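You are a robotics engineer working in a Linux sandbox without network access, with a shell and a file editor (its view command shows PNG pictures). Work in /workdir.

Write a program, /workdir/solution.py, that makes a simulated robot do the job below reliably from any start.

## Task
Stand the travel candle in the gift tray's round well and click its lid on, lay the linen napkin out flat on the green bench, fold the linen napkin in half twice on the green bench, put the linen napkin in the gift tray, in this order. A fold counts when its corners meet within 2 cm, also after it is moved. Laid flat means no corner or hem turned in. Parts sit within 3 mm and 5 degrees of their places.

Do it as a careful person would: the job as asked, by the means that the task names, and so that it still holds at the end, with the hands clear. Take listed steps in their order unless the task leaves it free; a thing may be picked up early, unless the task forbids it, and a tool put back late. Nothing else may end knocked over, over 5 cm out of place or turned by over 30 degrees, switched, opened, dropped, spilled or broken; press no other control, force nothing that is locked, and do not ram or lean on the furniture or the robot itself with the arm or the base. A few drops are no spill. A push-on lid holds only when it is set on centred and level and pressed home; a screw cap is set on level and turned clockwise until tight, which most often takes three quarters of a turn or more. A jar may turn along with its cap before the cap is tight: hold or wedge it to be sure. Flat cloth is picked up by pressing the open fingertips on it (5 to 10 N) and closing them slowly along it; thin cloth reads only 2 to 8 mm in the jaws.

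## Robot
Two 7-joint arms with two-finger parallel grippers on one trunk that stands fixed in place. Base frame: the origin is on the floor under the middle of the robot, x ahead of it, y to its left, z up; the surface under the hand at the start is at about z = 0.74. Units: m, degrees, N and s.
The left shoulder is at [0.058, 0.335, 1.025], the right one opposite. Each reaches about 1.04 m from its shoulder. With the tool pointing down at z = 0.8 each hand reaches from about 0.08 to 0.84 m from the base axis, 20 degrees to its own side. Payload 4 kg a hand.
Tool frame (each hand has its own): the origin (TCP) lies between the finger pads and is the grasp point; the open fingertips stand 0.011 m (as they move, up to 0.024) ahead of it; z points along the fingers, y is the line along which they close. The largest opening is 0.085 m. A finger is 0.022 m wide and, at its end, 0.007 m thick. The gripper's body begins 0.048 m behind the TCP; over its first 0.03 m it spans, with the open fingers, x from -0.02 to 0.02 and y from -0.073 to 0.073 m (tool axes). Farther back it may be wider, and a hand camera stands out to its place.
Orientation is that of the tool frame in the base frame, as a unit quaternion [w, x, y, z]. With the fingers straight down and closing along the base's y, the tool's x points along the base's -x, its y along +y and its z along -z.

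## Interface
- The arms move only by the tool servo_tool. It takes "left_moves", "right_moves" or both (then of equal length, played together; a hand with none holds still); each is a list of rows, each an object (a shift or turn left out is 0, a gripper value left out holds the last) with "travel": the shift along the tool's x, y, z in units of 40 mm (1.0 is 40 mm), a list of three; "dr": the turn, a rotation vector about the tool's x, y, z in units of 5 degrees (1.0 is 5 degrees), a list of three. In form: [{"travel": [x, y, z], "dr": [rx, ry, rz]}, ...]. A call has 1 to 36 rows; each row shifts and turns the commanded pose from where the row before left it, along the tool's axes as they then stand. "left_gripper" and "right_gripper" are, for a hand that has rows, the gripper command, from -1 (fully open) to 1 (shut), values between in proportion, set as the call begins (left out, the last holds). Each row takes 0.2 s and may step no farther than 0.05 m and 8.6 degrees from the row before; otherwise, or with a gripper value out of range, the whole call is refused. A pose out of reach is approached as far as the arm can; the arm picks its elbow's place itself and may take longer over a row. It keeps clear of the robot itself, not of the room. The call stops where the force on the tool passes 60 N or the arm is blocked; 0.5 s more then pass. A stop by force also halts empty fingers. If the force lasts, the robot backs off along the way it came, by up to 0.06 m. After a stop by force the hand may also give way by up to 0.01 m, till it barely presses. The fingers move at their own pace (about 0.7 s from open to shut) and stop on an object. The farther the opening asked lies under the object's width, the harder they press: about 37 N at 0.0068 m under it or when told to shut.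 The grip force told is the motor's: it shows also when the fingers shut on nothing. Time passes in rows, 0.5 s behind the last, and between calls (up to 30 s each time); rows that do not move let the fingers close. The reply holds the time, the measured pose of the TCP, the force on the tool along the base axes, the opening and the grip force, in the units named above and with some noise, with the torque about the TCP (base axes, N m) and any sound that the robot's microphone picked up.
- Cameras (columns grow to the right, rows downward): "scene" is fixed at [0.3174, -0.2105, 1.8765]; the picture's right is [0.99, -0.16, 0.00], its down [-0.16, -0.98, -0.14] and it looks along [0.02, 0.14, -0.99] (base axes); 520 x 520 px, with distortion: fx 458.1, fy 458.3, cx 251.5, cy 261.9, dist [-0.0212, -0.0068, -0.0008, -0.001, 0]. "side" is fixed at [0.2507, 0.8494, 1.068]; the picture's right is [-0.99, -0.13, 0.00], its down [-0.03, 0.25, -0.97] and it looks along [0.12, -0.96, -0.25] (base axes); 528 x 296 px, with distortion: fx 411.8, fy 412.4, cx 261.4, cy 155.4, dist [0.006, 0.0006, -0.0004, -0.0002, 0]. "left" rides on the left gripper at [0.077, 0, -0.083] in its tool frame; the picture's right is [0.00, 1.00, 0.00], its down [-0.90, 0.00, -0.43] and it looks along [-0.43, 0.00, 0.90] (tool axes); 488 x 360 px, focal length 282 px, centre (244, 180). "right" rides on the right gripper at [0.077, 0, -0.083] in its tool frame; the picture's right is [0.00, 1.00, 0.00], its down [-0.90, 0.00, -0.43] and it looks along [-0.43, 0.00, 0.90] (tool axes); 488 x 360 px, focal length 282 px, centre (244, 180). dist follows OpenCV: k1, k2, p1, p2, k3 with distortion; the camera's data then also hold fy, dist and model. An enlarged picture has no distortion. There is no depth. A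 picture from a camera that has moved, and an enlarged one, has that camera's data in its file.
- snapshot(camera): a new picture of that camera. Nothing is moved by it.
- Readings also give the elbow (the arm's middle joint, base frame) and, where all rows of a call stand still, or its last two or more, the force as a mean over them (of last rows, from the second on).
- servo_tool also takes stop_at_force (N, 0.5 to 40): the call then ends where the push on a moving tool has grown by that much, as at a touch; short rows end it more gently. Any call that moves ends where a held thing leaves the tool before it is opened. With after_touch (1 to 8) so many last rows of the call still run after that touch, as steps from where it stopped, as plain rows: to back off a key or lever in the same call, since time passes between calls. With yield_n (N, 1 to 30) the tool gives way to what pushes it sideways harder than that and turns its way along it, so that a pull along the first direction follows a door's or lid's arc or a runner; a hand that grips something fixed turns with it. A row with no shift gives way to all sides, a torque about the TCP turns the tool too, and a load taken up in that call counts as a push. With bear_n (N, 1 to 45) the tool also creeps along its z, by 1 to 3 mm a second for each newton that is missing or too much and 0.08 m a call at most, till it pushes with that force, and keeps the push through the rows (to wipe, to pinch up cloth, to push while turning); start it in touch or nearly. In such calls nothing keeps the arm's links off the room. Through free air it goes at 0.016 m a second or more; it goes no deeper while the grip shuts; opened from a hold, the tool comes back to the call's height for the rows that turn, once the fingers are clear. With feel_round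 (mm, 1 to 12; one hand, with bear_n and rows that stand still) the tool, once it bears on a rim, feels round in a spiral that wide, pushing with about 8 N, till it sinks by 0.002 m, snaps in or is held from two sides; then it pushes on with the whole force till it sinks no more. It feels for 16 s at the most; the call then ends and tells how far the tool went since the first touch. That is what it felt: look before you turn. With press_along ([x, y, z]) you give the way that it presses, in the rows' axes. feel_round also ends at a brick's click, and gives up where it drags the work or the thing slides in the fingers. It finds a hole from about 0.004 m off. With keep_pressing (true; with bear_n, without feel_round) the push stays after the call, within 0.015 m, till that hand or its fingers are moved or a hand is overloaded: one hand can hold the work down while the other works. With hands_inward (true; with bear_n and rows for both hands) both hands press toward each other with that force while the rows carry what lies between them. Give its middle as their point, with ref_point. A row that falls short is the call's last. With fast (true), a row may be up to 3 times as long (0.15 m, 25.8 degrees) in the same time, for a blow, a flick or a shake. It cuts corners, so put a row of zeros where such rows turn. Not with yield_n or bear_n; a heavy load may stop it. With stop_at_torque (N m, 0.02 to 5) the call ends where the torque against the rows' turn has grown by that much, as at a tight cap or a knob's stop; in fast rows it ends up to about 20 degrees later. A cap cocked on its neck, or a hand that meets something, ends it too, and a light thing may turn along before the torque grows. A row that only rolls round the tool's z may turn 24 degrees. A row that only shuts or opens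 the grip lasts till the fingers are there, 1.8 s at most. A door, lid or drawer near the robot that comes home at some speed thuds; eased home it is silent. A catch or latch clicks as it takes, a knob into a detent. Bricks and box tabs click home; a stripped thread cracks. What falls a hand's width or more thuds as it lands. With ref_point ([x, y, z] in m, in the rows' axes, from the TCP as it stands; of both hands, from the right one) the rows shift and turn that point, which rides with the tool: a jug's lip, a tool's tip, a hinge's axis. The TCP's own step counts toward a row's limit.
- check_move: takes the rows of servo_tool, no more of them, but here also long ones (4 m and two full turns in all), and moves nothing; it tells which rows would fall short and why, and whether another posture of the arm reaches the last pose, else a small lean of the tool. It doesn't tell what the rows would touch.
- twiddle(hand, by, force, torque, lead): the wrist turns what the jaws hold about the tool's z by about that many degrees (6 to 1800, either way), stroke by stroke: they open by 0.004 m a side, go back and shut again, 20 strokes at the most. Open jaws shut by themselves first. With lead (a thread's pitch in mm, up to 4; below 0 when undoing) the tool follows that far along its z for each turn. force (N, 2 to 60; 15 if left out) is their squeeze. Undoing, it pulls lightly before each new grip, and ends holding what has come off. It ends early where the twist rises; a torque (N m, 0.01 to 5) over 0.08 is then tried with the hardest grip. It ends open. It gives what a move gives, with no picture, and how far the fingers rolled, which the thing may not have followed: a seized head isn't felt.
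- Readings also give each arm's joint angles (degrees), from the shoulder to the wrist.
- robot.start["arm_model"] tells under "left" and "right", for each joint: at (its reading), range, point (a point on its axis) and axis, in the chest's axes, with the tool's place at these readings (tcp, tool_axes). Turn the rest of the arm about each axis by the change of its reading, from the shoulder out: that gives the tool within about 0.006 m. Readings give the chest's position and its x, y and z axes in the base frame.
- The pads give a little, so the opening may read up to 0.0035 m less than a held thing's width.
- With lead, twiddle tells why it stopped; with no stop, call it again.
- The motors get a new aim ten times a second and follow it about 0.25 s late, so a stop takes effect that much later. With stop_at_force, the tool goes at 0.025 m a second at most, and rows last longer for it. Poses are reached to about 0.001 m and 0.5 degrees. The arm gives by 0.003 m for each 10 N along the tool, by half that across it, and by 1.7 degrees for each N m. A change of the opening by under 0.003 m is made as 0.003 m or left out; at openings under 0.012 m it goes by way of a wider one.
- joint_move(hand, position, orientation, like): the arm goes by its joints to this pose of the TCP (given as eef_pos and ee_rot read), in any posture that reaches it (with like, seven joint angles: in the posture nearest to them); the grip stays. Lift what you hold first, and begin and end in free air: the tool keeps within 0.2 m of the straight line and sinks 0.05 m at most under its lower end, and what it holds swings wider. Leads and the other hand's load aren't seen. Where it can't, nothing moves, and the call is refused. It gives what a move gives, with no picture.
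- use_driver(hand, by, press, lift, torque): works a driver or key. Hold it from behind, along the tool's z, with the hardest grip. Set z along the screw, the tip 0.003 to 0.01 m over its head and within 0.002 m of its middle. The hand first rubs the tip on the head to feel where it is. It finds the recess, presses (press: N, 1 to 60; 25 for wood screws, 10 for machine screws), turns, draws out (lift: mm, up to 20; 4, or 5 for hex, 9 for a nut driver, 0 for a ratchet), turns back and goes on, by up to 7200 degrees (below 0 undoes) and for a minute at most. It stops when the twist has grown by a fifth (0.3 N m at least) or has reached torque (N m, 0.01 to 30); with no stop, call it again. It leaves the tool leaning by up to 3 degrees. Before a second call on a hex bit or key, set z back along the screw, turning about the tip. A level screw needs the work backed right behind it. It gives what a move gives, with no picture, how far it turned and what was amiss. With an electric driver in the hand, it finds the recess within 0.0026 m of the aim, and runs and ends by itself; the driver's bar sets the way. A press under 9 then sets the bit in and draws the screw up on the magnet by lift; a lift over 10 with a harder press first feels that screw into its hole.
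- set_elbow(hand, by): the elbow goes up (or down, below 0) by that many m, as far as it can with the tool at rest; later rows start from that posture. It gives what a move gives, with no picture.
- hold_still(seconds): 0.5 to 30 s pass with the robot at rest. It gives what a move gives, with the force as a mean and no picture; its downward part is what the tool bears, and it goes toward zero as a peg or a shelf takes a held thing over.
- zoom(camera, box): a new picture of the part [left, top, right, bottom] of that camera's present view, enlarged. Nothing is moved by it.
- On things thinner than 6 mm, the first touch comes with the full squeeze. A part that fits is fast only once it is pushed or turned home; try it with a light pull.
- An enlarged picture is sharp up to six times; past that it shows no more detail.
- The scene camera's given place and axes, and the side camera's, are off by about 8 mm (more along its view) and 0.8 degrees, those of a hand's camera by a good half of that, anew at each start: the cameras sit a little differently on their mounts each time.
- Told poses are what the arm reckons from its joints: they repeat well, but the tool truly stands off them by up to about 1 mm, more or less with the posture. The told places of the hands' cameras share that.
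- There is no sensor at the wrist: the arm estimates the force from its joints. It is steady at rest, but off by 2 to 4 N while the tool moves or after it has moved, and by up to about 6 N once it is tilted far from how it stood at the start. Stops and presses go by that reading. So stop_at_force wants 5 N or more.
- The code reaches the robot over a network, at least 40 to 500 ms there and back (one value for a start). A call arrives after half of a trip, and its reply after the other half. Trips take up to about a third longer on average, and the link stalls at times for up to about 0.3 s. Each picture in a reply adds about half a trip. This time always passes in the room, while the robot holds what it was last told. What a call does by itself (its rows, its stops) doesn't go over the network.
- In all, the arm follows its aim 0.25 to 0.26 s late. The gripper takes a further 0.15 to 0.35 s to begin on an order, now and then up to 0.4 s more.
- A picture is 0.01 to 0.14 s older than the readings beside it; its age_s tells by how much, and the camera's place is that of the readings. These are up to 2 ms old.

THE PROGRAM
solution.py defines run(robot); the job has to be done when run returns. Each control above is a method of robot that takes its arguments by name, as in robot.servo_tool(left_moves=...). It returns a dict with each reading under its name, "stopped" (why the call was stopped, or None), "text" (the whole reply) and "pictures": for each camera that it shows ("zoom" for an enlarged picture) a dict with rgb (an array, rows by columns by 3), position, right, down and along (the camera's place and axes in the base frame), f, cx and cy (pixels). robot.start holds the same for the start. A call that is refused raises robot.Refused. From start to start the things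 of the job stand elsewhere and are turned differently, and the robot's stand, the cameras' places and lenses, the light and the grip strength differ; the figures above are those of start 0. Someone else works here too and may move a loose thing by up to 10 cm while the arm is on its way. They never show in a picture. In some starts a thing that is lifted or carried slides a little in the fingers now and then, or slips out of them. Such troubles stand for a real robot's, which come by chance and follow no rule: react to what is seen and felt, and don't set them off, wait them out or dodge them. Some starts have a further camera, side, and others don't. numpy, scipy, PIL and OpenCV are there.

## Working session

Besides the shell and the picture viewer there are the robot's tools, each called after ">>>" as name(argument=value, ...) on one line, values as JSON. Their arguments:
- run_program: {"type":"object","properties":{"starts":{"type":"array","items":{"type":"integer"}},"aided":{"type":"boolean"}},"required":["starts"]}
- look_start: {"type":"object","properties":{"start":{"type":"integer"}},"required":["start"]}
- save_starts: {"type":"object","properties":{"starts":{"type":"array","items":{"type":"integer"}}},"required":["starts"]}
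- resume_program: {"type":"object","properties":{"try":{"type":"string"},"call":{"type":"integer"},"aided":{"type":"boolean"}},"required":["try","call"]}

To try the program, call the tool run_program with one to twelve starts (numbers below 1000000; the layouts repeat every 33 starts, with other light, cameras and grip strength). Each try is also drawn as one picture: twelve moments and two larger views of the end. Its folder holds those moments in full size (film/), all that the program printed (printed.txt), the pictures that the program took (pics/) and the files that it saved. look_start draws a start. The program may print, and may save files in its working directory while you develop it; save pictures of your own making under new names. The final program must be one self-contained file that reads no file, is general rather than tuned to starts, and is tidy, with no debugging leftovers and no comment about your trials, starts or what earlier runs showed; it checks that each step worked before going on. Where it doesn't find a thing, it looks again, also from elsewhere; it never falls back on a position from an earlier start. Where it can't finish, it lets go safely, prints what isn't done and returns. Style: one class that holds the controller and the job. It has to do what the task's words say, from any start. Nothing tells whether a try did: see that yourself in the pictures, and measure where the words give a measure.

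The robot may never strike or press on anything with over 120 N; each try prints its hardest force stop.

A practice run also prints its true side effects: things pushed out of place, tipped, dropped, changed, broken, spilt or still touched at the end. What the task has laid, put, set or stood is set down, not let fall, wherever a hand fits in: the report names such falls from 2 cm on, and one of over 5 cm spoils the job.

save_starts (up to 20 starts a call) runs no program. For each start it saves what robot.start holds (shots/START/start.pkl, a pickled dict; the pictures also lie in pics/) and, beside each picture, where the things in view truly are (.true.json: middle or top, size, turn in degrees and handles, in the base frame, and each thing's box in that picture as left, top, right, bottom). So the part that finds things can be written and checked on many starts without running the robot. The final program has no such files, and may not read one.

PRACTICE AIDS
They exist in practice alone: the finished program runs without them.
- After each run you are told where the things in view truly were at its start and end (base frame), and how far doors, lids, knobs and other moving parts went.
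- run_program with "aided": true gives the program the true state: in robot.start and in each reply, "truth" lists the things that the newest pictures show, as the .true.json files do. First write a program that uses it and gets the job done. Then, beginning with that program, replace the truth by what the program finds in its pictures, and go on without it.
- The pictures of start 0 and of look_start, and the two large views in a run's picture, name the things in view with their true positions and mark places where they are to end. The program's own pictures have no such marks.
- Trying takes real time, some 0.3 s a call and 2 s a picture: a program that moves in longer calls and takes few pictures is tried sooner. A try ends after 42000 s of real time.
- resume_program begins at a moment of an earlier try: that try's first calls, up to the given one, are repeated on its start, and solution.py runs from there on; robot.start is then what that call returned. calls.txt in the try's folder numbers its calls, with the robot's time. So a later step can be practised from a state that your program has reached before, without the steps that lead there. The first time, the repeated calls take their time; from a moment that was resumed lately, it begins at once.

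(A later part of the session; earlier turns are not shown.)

View /workdir/v/m.png

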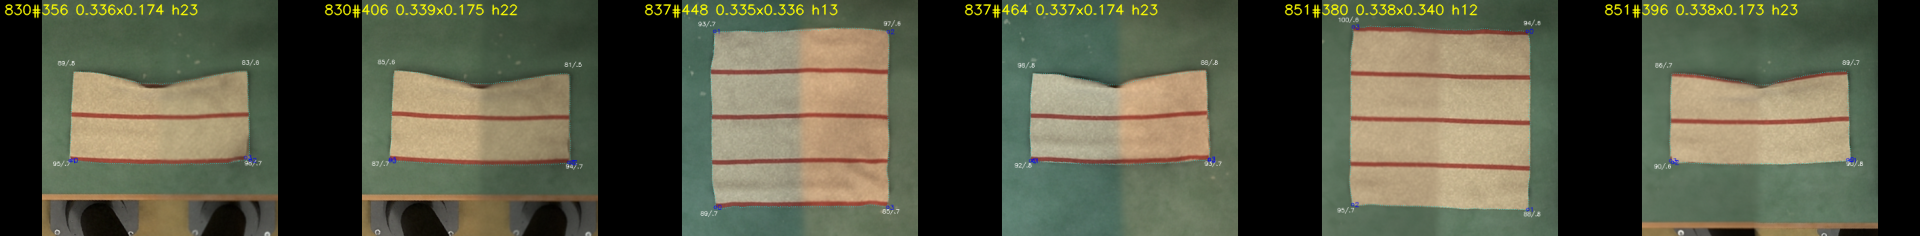

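```bash
cd /workdir && ls && cat src/a_head.py && cat src/e_job.py
```

```text
an1.py
an10.py
an11.py
an12.py
an13.py
an14.py
an15.py
an16.py
an17.py
an18.py
an19.py
an2.py
an20.py
an21.py
an22.py
an23.py
an24.py
an25.py
an26.py
an27.py
an28.py
an29.py
an3.py
an30.py
an31.py
an32.py
an33.py
an34.py
an35.py
an36.py
an37.py
an38.py
an4.py
an5.py
an6.py
an7.py
an8.py
an9.py
build.sh
cal005.pkl
ch.py
ch2.py
cl.sh
cv.py
ds
ds.py
f3.py
fake.py
final.sh
h.py
h2.py
h3.py
h4.py
h9.py
heaps.py
host.sh
lg.sh
lib.py
live
live.sh
mont.py
mv.py
old
p1.py
pics
pk.py
pl.py
pn.py
rl.py
rows26.pkl
rows29.pkl
runs
shots
sm.sh
sm2.sh
sn.py
solution.py
src
st.py
start0
state.py
sum.sh
t1.py
t2.py
t3.py
t4.py
t5.py
t6.py
tr.py
tray025.pkl
trials.pkl
trials22.pkl
v
zz.py
"""Packs the gift tray: candle into its well, lid clicked on, napkin spread, folded twice and laid in.

Everything is found with the two hand cameras. A pose is the 6-vector (x, y, z, yaw, lean x, lean y):
at yaw 0 the fingers point down and close along the base's y, with the camera on the robot's side.
"""
import contextlib
import itertools
import math

import cv2
import numpy as np
from scipy.ndimage import gaussian_filter1d, minimum_filter1d
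from scipy.optimize import least_squares
from scipy.spatial import cKDTree
from scipy.spatial.transform import Rotation

HANDS = ('left', 'right')
SIDE = {'left': 1, 'right': -1}
SHOULDER = {'left': np.array([0.058, 0.335, 1.025]), 'right': np.array([0.058, -0.335, 1.025])}
UPPER_ARM, FOREARM, WRIST_TO_TCP = 0.421, 0.314, 0.309
WRIST_NEAREST, WRIST_FARTHEST = 0.25, 0.71
FINGERS_DOWN = np.diag([-1.0, 1.0, -1.0])
# The widest opening, the opening from which cloth is pinched, and how far the fingers reach over a crease.
WIDEST, PINCH, BITE = 0.085, 0.046, 0.03
# Balls that cover fingers, knuckles, camera and wrist: x, y, z in the tool's axes, and the radius.
HAND_BALLS = np.array([[0, 0.025, 0, 0.02], [0, -0.025, 0, 0.02], [0, 0.047, -0.06, 0.025], [0, -0.047, -0.06, 0.025],
                       [0.08, 0.035, -0.1, 0.028], [0.08, -0.035, -0.1, 0.028], [0, 0, -0.11, 0.045],
                       [0, 0, -0.17, 0.047], [0, 0, -0.24, 0.05], [0, 0, -WRIST_TO_TCP, 0.062]])

PATIENCE = 3300  # s after which no new attempt is begun
BENCH = 0.74
BENCH_RIM = 0.014  # from the bench's front edge to its green mat
FREE_AIR = 0.89  # a height of the TCP that is clear of all things on the bench
CELL = 0.002
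NAPKIN_SIDE = 0.338
WHOLE_HEM = 0.145  # half the distance of two hands that hold a whole hem
HANGING = (NAPKIN_SIDE - PINCH) / 2  # how far the halves hang from the pinched middle line
RIDGE = 0.085  # how high the crease is lifted so that both layers rise
TWO_LAYERS, BUNCHED = 0.0022, 0.006  # the openings over which the jaws hold two layers, and more than a ridge
OPENED = 0.095  # the area from which the napkin is no longer a heap
# By how much the outline of the napkin may be too small, too large and hollow: flat, folded once, folded twice.
SHORTFALL, EXCESS, HOLLOW = (0.006, 0.012, 0.012), (0.009, 0.009, 0.007), (0.013, 0.021, 0.019)
TRAY_SIZE = np.array([0.294, 0.222])
TRAY_TOP, TRAY_FLOOR = 0.764, 0.745
WELL_OFFSET, COMPARTMENT_OFFSET, COMPARTMENT_SIDE = 0.111, -0.033, 0.21
# Round things. radius, far_drop, contrast: the edge that the camera follows; bias: how much too far away
# shading makes it look. width, height: the size. tips: how high over its foot the fingertips take it.
# seat: what it goes on or into. floor, rim, over: the height of its foot when it is seated, when it is
# caught on the seat's rim, and when it is carried over the seat.
ROUND = {
    'candle': {'radius': 0.023, 'far_drop': 0.005, 'contrast': 0.4, 'bias': 0.0008, 'width': 0.049, 'height': 0.040,
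               'tips': 0.0225, 'seat': 'well', 'floor': 0.748, 'rim': TRAY_TOP, 'over': 0.78},
    'lid': {'radius': 0.0257, 'far_drop': 0.0, 'contrast': 0.4, 'bias': -0.0004, 'width': 0.054, 'height': 0.012,
            'tips': 0.0015, 'seat': 'candle', 'floor': 0.778, 'rim': 0.788, 'over': 0.805},
    'well': {'radius': 0.026, 'far_drop': 0.0, 'contrast': 0.25, 'bias': -0.001},
}


# ---------------------------------------------------------------------------------- geometry

def length(v):
    return float(np.linalg.norm(v))


def unit(v):
    return np.asarray(v, float) / max(length(v), 1e-9)


def heading(v):
    return math.degrees(math.atan2(v[1], v[0]))


def wrap(angle):
    return (angle + 180) % 360 - 180


def toward(angle):
    return np.array([math.cos(math.radians(angle)), math.sin(math.radians(angle))])


def turned(v, angle):
    return length(v) * toward(heading(v) + angle)


def pose(xy, z, yaw, lean=(0.0, 0.0)):
    return np.array([xy[0], xy[1], z, yaw, lean[0], lean[1]], float)


def shifted(p, xy=(0.0, 0.0), z=0.0):
    return p + pose(xy, z, 0)


def axes(p):
    """The tool's axes at a pose, as columns."""
    lean = Rotation.from_rotvec([p[5], -p[4], 0.0], degrees=True)
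    return (lean * Rotation.from_euler('z', p[3], degrees=True)).as_matrix() @ FINGERS_DOWN


def reaching(hand, xy, z, yaw, way=None, lean=(0.0, 0.0)):
    """The pose at this place, leaning (outward, or along the way) no more than the arm needs to get there."""
    out = np.append(xy[:2], z) - SHOULDER[hand]
    steps = np.array(sorted(range(-20, 71), key=abs))[:, None]
    leans = lean + steps * (unit(out[:2]) if way is None else math.copysign(1, way @ out[:2]) * way)
    tilt = np.radians(np.linalg.norm(leans, axis=1, keepdims=True))
    fingers = np.hstack([np.radians(leans) * np.sinc(tilt / np.pi), -np.cos(tilt)])
    wrist = np.linalg.norm(out - WRIST_TO_TCP * fingers, axis=1)
    fits = (wrist > WRIST_NEAREST) & (wrist < WRIST_FARTHEST)
    return pose(xy, z, yaw, leans[fits.argmax() if fits.any() else -1])


def lifted(hand, p):
    return p if p[2] >= FREE_AIR else reaching(hand, p, FREE_AIR, p[3], lean=p[4:])


def elbow_up(hand, p):
    """Joint angles near those of the posture with the elbow up and a little out."""
    azimuth = SIDE[hand] * heading(p[:2] - SHOULDER[hand][:2])
    return [-azimuth - 20, 35, -30, 85, 20, 65, wrap(azimuth - SIDE[hand] * p[3] + 180)]


def arm_balls(hand, p):
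    """Balls that cover the hand and the forearm at a pose, with the elbow up."""
    centres = p[:3] + HAND_BALLS[:, :3] @ axes(p).T
    arm = centres[-1] - SHOULDER[hand]
    along = (length(arm) ** 2 + UPPER_ARM ** 2 - FOREARM ** 2) / (2 * length(arm))
    up = unit([0, 0, 1] - unit(arm)[2] * unit(arm)) * math.sqrt(max(UPPER_ARM ** 2 - along ** 2, 0))
    forearm = np.linspace(SHOULDER[hand] + along * unit(arm) + up, centres[-1], 4, endpoint=False)
    return np.column_stack([np.vstack([centres, forearm]), np.append(HAND_BALLS[:, 3], [0.06] * 4)])


def gap(balls, others):
    return (np.linalg.norm(balls[:, None, :3] - others[:, :3], axis=2) - balls[:, 3:] - others[:, 3]).min()


def kept_apart(poses_at, least):
    """The hands' poses, as poses_at gives them for the smallest lean apart that keeps them clear of each other."""
    for splay in least + np.arange(0, 21, 2):
        poses = poses_at(splay)
        if len(poses) < 2 or gap(*(arm_balls(hand, p) for hand, p in poses.items())) > 0.008:
            break
    return poses


def tip_ahead(width):
    """How far the fingertips stand ahead of the TCP at an opening."""
    return float(np.interp(width, [0.0, 0.03, 0.05, 0.06, WIDEST], [0.0245, 0.0235, 0.0205, 0.0185, 0.011]))


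def touching(hand, xy, yaw, height=0.0, lean=(0.0, 0.0)):
    """The pose that puts the shut fingertips at this height over a point of the bench."""
    p = reaching(hand, xy, BENCH + height + tip_ahead(0), yaw, lean=lean)
    tips = axes(p)[:, 2] * tip_ahead(0)
    return pose(xy - tips[:2], BENCH + height - tips[2] + 0.011 * abs(axes(p)[2, 0]), yaw, p[4:])


def pinching(hand, xy, yaw, opening, lean=(0.0, 0.0)):
    """The pose from which both open fingertips, level with each other, come down round a point of the bench."""
    p = reaching(hand, xy, BENCH + tip_ahead(opening), yaw, toward(yaw), lean)
    tool = axes(p)
    tips = tool[:, 2] * (tip_ahead(opening) + 0.006) - 0.011 * np.clip(tool[2, 0] / 0.08, -1, 1) * tool[:, 0]
    return pose(xy - tips[:2], BENCH - tips[2], yaw, p[4:])


def grid(low, high, cell, z):
    x, y = np.meshgrid(np.arange(low[0], high[0], cell), np.arange(low[1], high[1], cell), indexing='ij')
    return np.stack([x, y, np.full_like(x, z)], -1)


def grid_around(middle, span, cell, z):
    return grid(np.asarray(middle[:2]) - span, np.asarray(middle[:2]) + span + cell / 2, cell, z)



    # ------------------------------------------------------------------- handling the cloth

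    twist = 0

    def tips(self, hand):
        """The middle of the fingertips, with its height counted from the bench."""
        p = self.at(hand)
        return p[:3] + axes(p)[:, 2] * tip_ahead(self.width(hand)) - [0, 0, BENCH]

    def has_cloth(self, hand):
        return 0.0005 < self.width(hand) < 0.02

    def park(self, hand):
        self.go({hand: pose((0.36, SIDE[hand] * 0.42), 1.0, SIDE[hand] * 200)})

    def off_tray(self, points):
        """How far points of the bench lie from the tray."""
        local = (points[..., :2] - self.tray) @ np.array([self.tray_axis, turned(self.tray_axis, 90)]).T
        return (np.abs(local) - TRAY_SIZE / 2).max(-1)

    def compartment(self):
        return self.tray + COMPARTMENT_OFFSET * self.tray_axis

    def workplace(self):
        """The middle of the place for the spread napkin: beside the tray, where both hands reach."""
        return np.array([max(self.front + 0.205, 0.525), max(self.tray[1] + TRAY_SIZE[1] / 2 + 0.225, 0.0)])

    def see_napkin(self):
        """The napkin on the bench, seen from two sides."""
        def find(views, middle, span, cell):
            points = grid_around(middle, span, cell, BENCH + 0.002)
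            return find_napkin(views, points, self.off_tray(points) > 0.012)

        for _ in range(5):
            middle = self.napkin
            both = {h: reaching(h, middle + [0, SIDE[h] * 0.13], 1.06, SIDE[h] * 265) for h in HANDS}
            if length(middle - SHOULDER['right'][:2]) < 0.78 and middle[1] < 0.22 and self.try_go(both, WIDEST):
                views = [self.look(hand) for hand in HANDS]
            else:
                views = []
                self.park('right')
                for aside in (0.1, -0.1):
                    self.go({'left': reaching('left', middle + [-0.03, aside], 1.07, 180, lean=(10, 0))}, WIDEST)
                    views.append(self.look('left'))
            found = find(views, middle, 0.4, 0.0015) or self.survey(lambda view: find([view], view['at'], 0.6, CELL))
            if found is None:
                break
            self.napkin = frame(found['outline']).mean(0)
            if length(self.napkin - middle) < (0.15 if found['whole'] else 0.03):
                return found
        raise RuntimeError('the napkin is not found')

    def gather(self, grips):
        """Comes down to each hand's pose and closes the fingers along the cloth; tells whether every hand has it."""
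        self.move({hand: shifted(p, z=0.006) for hand, p in grips.items()}, 0.02)
        self.move(grips, 0.006)
        self.hold(grips, 6, bear_n=8)
        self.hold(grips, 2, bear_n=8, width=0.005)
        self.squeeze(grips)
        return all(self.has_cloth(hand) for hand in grips)

    def pinch(self, grips, opening=PINCH):
        """Pinches up the cloth from each hand's pose, and tells whether every hand has it; else lets it go."""
        if self.try_go({hand: shifted(p, z=0.04) for hand, p in grips.items()}, opening) and self.gather(grips):
            return True
        self.release(grips, opening)
        return False

    def squeeze(self, hands):
        """Shuts the fingers on the cloth; those that stop with a light grip take it anew."""
        self.hold(hands, width=0)
        weak = [hand for hand in hands if self.now[hand + '_grasp_force'] < 7]
        if weak:
            self.hold(weak, width=max(map(self.width, weak)) + 0.003)
            self.hold(weak, width=0)

    def release(self, hands, opening=PINCH):
        self.hold(hands, width=opening)
        self.move({hand: lifted(hand, self.at(hand)) for hand in hands})

    def stroke(self, shifts, **options):
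        """Shifts the hands over the bench while their fingertips press on it."""
        self.move({hand: shifted(self.at(hand), xy) for hand, xy in shifts.items()}, 0.006, rows=4, bear_n=6, **options)

    def stance(self, hands):
        """How the cloth is held: x, y and height of the middle between the hands, the heading of the line from
        the right hand to the left (a single hand's yaw), half their distance, and the slope of that line."""
        first, last = self.tips(hands[0]), self.tips(hands[-1])
        angle = 90 + wrap(heading(first - last) - 90) if len(hands) > 1 else self.at(hands[0])[3]
        slope = heading([length((first - last)[:2]), (first - last)[2]])
        return np.array([*(first + last) / 2, angle, length(first - last) / 2, slope])

    def sweep(self, hands, stances, step=0.03, **options):
        """Takes the hands that hold the cloth through the stances, which are level unless they name a slope;
        tells whether they all still have it."""
        stances = [self.stance(hands), *(np.append(stance, 0)[:6] for stance in stances)]
        steps = np.vstack([np.linspace(a, b, 7)[1:] for a, b in zip(stances, stances[1:])])
        start, paths = {hand: SIDE[hand] * self.at(hand)[3] for hand in hands}, {hand: [] for hand in hands}
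        for x, y, z, angle, half, slope in steps:
            yaws = {hand: SIDE[hand] * np.clip(yaw + SIDE[hand] * (angle - stances[0][3]), min(yaw, 50), max(yaw, 290))
                    for hand, yaw in start.items()}
            way, (out, up) = toward(angle), half * toward(slope)
            lean = [np.interp(x, [0.12, 0.31], [-35, 0]), 0] + self.twist * way
            poses = kept_apart(lambda splay: {
                h: touching(h, [x, y] + SIDE[h] * out * way, yaws[h], z + SIDE[h] * up, lean - SIDE[h] * splay * way)
                for h in hands}, np.interp(half, [0.08, 0.11], [10, 0]) * (len(hands) - 1))
            for hand in hands:
                paths[hand].append(poses[hand])
        self.move(paths, step, **options)
        return all(self.has_cloth(hand) for hand in hands)

    # ------------------------------------------------------------------ spreading the napkin

    def pinches(self, hand, outline, point, angle, opening):
        """The ways to pinch near a point of the outline, as (cost, pose); angle is the yaw that suits best."""
        ways = []
        for turn in np.arange(0, 180, 22.5):
            spot, off = pinch_spot(outline, point, toward(angle + turn + 90), opening)
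            for yaw in angle + turn + np.arange(-540, 361, 180):
                p = pinching(hand, spot, yaw, opening)
                later = SIDE[hand] * (yaw + 90 - angle)
                if 30 < SIDE[hand] * yaw < 295 and length(p[4:]) < 45 and self.off_tray(spot) > opening / 2 + 0.02:
< truncated lines 391-500 >
...+ 0.033 * unit(middle - place), toward(0), 0.008)[0]
            poses[hand] = shifted(touching(hand, spot + shift * (side == 2), SIDE[hand] * 265, 0.004), -shift * (side == 2))
        self.go({hand: shifted(p, z=0.03) for hand, p in poses.items()}, 0.04 * (side % 2))
        self.move(poses, 0.009)
        self.hold(poses, 6, bear_n=6)
        self.stroke({hand: shift + [0, SIDE[hand] * 0.004] for hand in poses})
        self.move({hand: lifted(hand, self.at(hand)) for hand in poses})
        self.napkin = middle + shift

    def iron(self, outline):
        """Strokes outward just over the places where the square is not full, which turns back what stands up."""
        middle = frame(outline).mean(0)
        for rim, edge in sorted(flaws(outline), key=lambda flaw: flaw[0][1]):
            hand = HANDS[int(rim[1] < min(middle[1], 0.15))]
            other, out = HANDS[hand == 'left'], unit(rim - edge)
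            start, end = 2 * edge - rim - 0.018 * out, rim - 0.011 * out
            if self.off_tray(end) < 0.02:
                continue
            if SIDE[other] * (self.at(other)[1] - middle[1]) < 0.28:
                self.move({other: [lifted(other, self.at(other)),
                                   reaching(other, (0.45, middle[1] + SIDE[other] * 0.3), 1.0, self.at(other)[3])]})
            path = [touching(hand, xy, SIDE[hand] * 265, z) for xy, z in ((start, 0.035), (start, 0.005), (end, 0.005))]
            self.move({hand: [pose(self.at(hand), max(self.at(hand)[2], path[0][2]), path[0][3], self.at(hand)[4:]), path[0]]}, width=0)
            self.move({hand: path[1:]}, 0.009)
            self.hold([hand], 4, bear_n=5)
            self.move({hand: shifted(self.at(hand), z=0.04)})

    def touch_up(self, outline, touches):
        """Draws or irons a napkin that lies nearly flat, if that isn't among the touches yet; tells whether it did."""
        lacks = np.roll(cKDTree(outline).query(square_rim(outline))[0].mean(1), 2) + [0, 0, 0, 0.001]
        lacks[[side for side in touches if side != 'iron']] = 0
        if not touches or lacks.max() > 0.007:
            touches.append(int(lacks.argmax()) if touches else 2 if self.laid < 0 else 0)
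            self.draw(outline, touches[-1])
        elif 'iron' not in touches and 0 < len(flaws(outline)) < 6:
            touches.append('iron')
            self.iron(outline)
        else:
            return False
        return True

    def spread_napkin(self, napkin):
        """Works the napkin open till it lies as a full square, and gives its outline then."""
        missed, touches, before, sideways = [], [], 0, False
        while self.now['time_s'] < PATIENCE:
            outline = napkin['outline']
            if is_folded(outline, 0) and hollow(outline) < (0.008, 0.0105, HOLLOW[0])[min(len(touches), 2)]:
                return outline
            short, long = sides(frame(outline))
            nearly = short > 0.275 and long > 0.325 and area(outline) > 0.93 * short * long
            if not (nearly and self.touch_up(outline, touches)):
                opening, touches = PINCH + 0.008 * min(len(missed), 2), []
                stalled = self.held if not nearly and abs(area(outline) - before) < 0.004 else []
                grips, way, trailed = self.choose_grips(napkin, opening, missed + 2 * stalled, sideways)
                for hand in set(HANDS) - set(grips):
                    self.park(hand)
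                if self.pinch(grips, opening):
                    half = self.lay_anew(grips, way)
                    missed, before, sideways = [], area(outline), way and trailed and half < WHOLE_HEM
                else:
                    missed += [p[:2] for p in grips.values()]
            napkin = self.see_napkin()
        raise RuntimeError('the napkin does not come to lie flat')

    # --------------------------------------------------------------- folding and packing it

    def yaw_for(self, hand, angle):
        """The yaw, angle or its opposite, that has the camera outward or ahead."""
        return min(angle + np.arange(-540, 541, 180), key=lambda yaw: abs(SIDE[hand] * yaw - 210))

    def fold(self, way, y):
        """Lifts the pinched middle line till both halves hang free, and lays them down along the way, which gives
        x, height, heading and slope of the line between the hands."""
        now = self.stance(HANDS)
        half, (end, height) = now[4] - 0.002, way[-1][:2]
        lift = [(*now[:2], 0.1, now[3], half), (now[0] - 0.04, now[1], HANGING + 0.034, now[3], half, way[0][3])]
        path = [(x, y, z, angle, half, slope) for x, z, angle, slope in way]
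        if self.sweep(HANDS, lift, 0.025) and self.sweep(HANDS, path[:1], 0.025) and self.sweep(HANDS, path[1:], 0.018):
            self.sweep(HANDS, [(end + 0.03 + height / 2, *path[-1][1:])], 0.007, width=0.035)
            self.move({hand: lifted(hand, self.at(hand)) for hand in HANDS})
            self.napkin, self.laid = np.array([end - HANGING + NAPKIN_SIDE / 4, y]), 0
        else:
            self.lay_anew(HANDS, 0)

    def fold_once(self, outline):
        """Takes the middles of the left and the right hem, and folds."""
        box = frame(outline)
        ends = [box[[0, 3]].mean(0), box[[1, 2]].mean(0)]
        across, last = heading(ends[0] - ends[1]), max(self.front + 0.03, 0.42) + HANGING
        if self.pinch({hand: pinching(hand, end - SIDE[hand] * 0.012 * toward(across), self.yaw_for(hand, across), PINCH)
                       for hand, end in zip(HANDS, ends)}):
            way = self.over_edge(HANGING + 0.009, last) + [(last, 0.004)]
            self.fold([(x, z, 90, 0) for x, z in way], max(self.workplace()[1], 0.02))

    def take_ridge(self, crease, hem):
        """The left hand pinches the crease and lifts it, which raises a ridge in both layers, and the right hand
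        shuts round that ridge at the hems; tells whether the left one got both layers."""
        out, span, yaw = unit(crease - hem), length(crease - hem) - 0.004, heading(crease - hem) - 180
        left = pinching('left', crease - 0.004 * out, yaw + 360, PINCH, -12 * out)
        raised = shifted(left, (math.sqrt(span ** 2 - RIDGE * (RIDGE + PINCH)) - span) * out, RIDGE)
        right = kept_apart(lambda lean: {'left': shifted(raised, -0.004 * out),
                                         'right': touching('right', hem + 0.014 * out, yaw, 0.009, lean * out)}, 19)['right']
        if not (self.try_go({'left': shifted(left, z=0.04), 'right': shifted(right, -0.012 * out, 0.035)}, PINCH)
                and self.gather({'left': left}) and self.width('left') > TWO_LAYERS):
            return False
        self.move({'left': raised}, 0.015)
        self.hold(['right'], width=0.066)
        self.move({'right': right}, 0.012)
        for width in (0.04, 0.022, 0.008):
            self.hold(['right'], width=width)
        self.squeeze(['right'])
        self.move({'left': shifted(left, z=0.05), 'right': touching('right', self.tips('right')[:2], yaw, 0.052, 12 * out)}, 0.015)
        return True

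    def fold_again(self, outline):
        """Takes the middle line of both layers, and folds. All four layers are lowered beyond the bench's front edge
        and drawn low over it, so that each is pulled straight by its own weight. The right hand, which holds
        deeper in the ridge, keeps a little behind the left one."""
        edge = self.front - BENCH_RIM
        beyond = max(edge - 0.06, 0.15)
        if not self.take_ridge(*middle_line(outline)):
            if self.has_cloth('left'):
                self.stroke({'left': (0, 0)}, width=PINCH)
            self.release(HANDS)
        elif TWO_LAYERS < self.width('right') < BUNCHED:
            self.fold([(beyond, HANGING + 0.039, 90, 10), (beyond, 0.035, 90, 10), (edge, 0.02, 84, 4),
                       (edge + 0.035, 0.016, 80, 0), (edge + 0.195, 0.016, 80, 0)], self.workplace()[1] - 0.035)
        else:
            self.lay_anew(HANDS, 0)

    def scoop(self, edge, out, yaw):
        """One finger holds the folded napkin down while the other pushes its crease up against it."""
        opening = BITE + 0.009
        p = pinching('right', edge + (opening / 2 - BITE) * out, yaw, opening, -3.5 * out)
        self.go({'right': shifted(p, z=0.04)}, opening)
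        self.move({'right': shifted(p, z=0.012)}, 0.02)
        self.move({'right': shifted(p, z=0.002)}, 0.005)
        self.hold(['right'], 7, bear_n=8)
        start = self.at('right')
        for width in [*np.arange(opening - 0.008, 0.014, -0.007), 0.005]:
            xy = start[:2] - (opening - max(width, 0.008)) / 2 * out
            self.move({'right': shifted(self.at('right'), xy - self.at('right')[:2])}, rows=2, bear_n=8, width=width)
        self.squeeze(['right'])
        return self.width('right') > TWO_LAYERS

    def unscoop(self, out):
        """Sets the scooped crease down and lets it go, with the inner finger staying where it is."""
        self.hold(['right'], 5, bear_n=5)
        for width in np.linspace(self.width('right'), 0.024, 3)[1:]:
            shift = (width - self.width('right')) / 2 * out
            self.move({'right': shifted(self.at('right'), shift)}, rows=2, bear_n=5, width=width)
        self.move({'right': lifted('right', self.at('right'))})

    def unfold(self, outline, corner, floor=BENCH):
        """Pinches the folded napkin at the corner where the hems meet and lays it out anew; tells whether it did."""
        box = frame(outline)
        out = unit(box[corner] - box.mean(0))
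        spot = pinch_spot(outline, box[corner] - 0.04 * out, out, PINCH)[0]
        grip = pinching('right', spot, self.yaw_for('right', heading(out) + 90), PINCH)
        self.park('left')
        if not self.pinch({'right': shifted(grip, z=floor - BENCH + 0.002)}):
            return False
        self.lay_anew(['right'], 0)
        return True

    def look_into_tray(self):
        self.go({'right': reaching('right', self.compartment() - [0.03, 0], 1.0, -180, lean=(10, 0))}, WIDEST)
        return self.look('right')

    def see_in_tray(self, empty):
        """The outline of the napkin in the tray, given a view of the empty tray; or None."""
        points = grid_around(self.compartment(), 0.16, 0.001, TRAY_FLOOR + 0.005)
        return find_newcomer(empty, self.look_into_tray(), points)

    def within_tray(self, outline):
        """The outline as far as it lies between the compartment's walls."""
        ways = np.array([self.tray_axis, turned(self.tray_axis, 90)])
        local = (outline - self.compartment()) @ ways.T
        return self.compartment() + np.clip(local, -COMPARTMENT_SIDE / 2, COMPARTMENT_SIDE / 2) @ ways

    def is_packed(self, outline):
        return has_size(outline, 2) and np.abs(outline - self.within_tray(outline)).max() < 0.005

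    def draw_into_tray(self, outline):
        """Draws the folded napkin by its crease over the rim into the tray; tells whether the hand got hold of it."""
        middle, way = self.compartment(), turned(self.tray_axis, 90)
        way, box = -np.sign(way[1]) * way, frame(outline)
        out = turned(unit(box[3] - box[2]), -90)
        edge = outline[np.linalg.norm(outline - box[2:].mean(0), axis=1).argmin()]
        turn, yaw, ahead = wrap(heading(way) - heading(out)), heading(out) - 90, NAPKIN_SIDE / 4 - BITE + 0.004
        if not self.scoop(edge, out, yaw):
            self.unscoop(out)
            return False
        centre, gate, path = box.mean(0), middle - 0.19 * way, []
        bend = centre + out * cross(gate - centre, way) / cross(out, way)
        for t in np.linspace(0.1, 1, 10):
            on_curve, swung = (1 - t) ** 2 * centre + 2 * t * (1 - t) * bend + t ** 2 * gate, turn * min(1.3 * t, 1)
            path.append((*(on_curve + (ahead + 0.01) * turned(out, swung)), min(0.02 + 0.1 * t, 0.055), yaw + swung, 0))
        inward = [(*(middle + s * way), z, yaw + turn, 0)
                  for s, z in ((-0.06, 0.055), (0, 0.028), (ahead - 0.01, 0.014), (ahead, 0.013))]
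        if self.sweep(['right'], path, 0.015) and self.sweep(['right'], inward, 0.015):
            self.unscoop(way)
        else:
            self.release(['right'])
        self.napkin = (centre + self.tips('right')[:2]) / 2
        return True

    def put_in_tray(self, outline):
        """Puts the folded napkin in the tray and tells whether it lies neatly there; if not, takes it out again."""
        self.park('left')
        self.locate_tray()
        empty = self.look_into_tray()
        outline = self.see_in_tray(empty) if self.draw_into_tray(outline) else None
        if outline is not None and self.is_packed(outline):
            return True
        while outline is not None and self.now['time_s'] < PATIENCE:
            outline = None if self.unfold(self.within_tray(outline), 0, TRAY_FLOOR) else self.see_in_tray(empty)
        return False

    def pack_napkin(self):
        """Spreads the napkin, folds it twice and puts it in the tray; whatever comes out untidy is done anew."""
        self.napkin = self.workplace() + [0.1, 0.3]
        napkin = self.see_napkin()
        while self.now['time_s'] < PATIENCE:
            self.fold_once(self.spread_napkin(napkin))
            napkin = self.see_napkin()
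            for _ in range(3):
                if is_folded(napkin['outline'], 1):
                    self.fold_again(napkin['outline'])
                    napkin = self.see_napkin()
            if is_folded(napkin['outline'], 2):
                if self.put_in_tray(napkin['outline']):
                    return
                napkin = self.see_napkin()
            if not self.laid and sides(frame(napkin['outline']))[1] < 0.26:
                self.unfold(napkin['outline'], 1)
                napkin = self.see_napkin()
        raise RuntimeError('the napkin does not come to lie neatly folded in the tray')

    # ------------------------------------------------------------------------- the whole job

    def stand_back(self):
        """Sets down whatever a hand still holds, and lifts the open hands clear."""
        for hand in HANDS:
            if self.width(hand) > 0.0005 and self.now[hand + '_grasp_force'] > 5:
                here = self.at(hand)
                self.move({hand: shifted(here, z=BENCH + 0.025 - here[2])}, 0.005, stop_at_force=6)
            self.let_go(hand)

    def run(self):
        steps = [('stand the candle in the well', self.stand_candle), ('click its lid on', self.close_candle),
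                 ('lay the napkin flat, fold it twice and put it in the tray', self.pack_napkin)]
        for k, (_, step) in enumerate(steps):
            try:
                step()
            except (RuntimeError, self.robot.Refused) as trouble:
                print(f'Stopped: {trouble}. Not done: {"; ".join(name for name, _ in steps[k:])}.')
                self.stand_back()
                return
        print('The candle stands closed in the well, and the napkin lies folded in the tray.')
```

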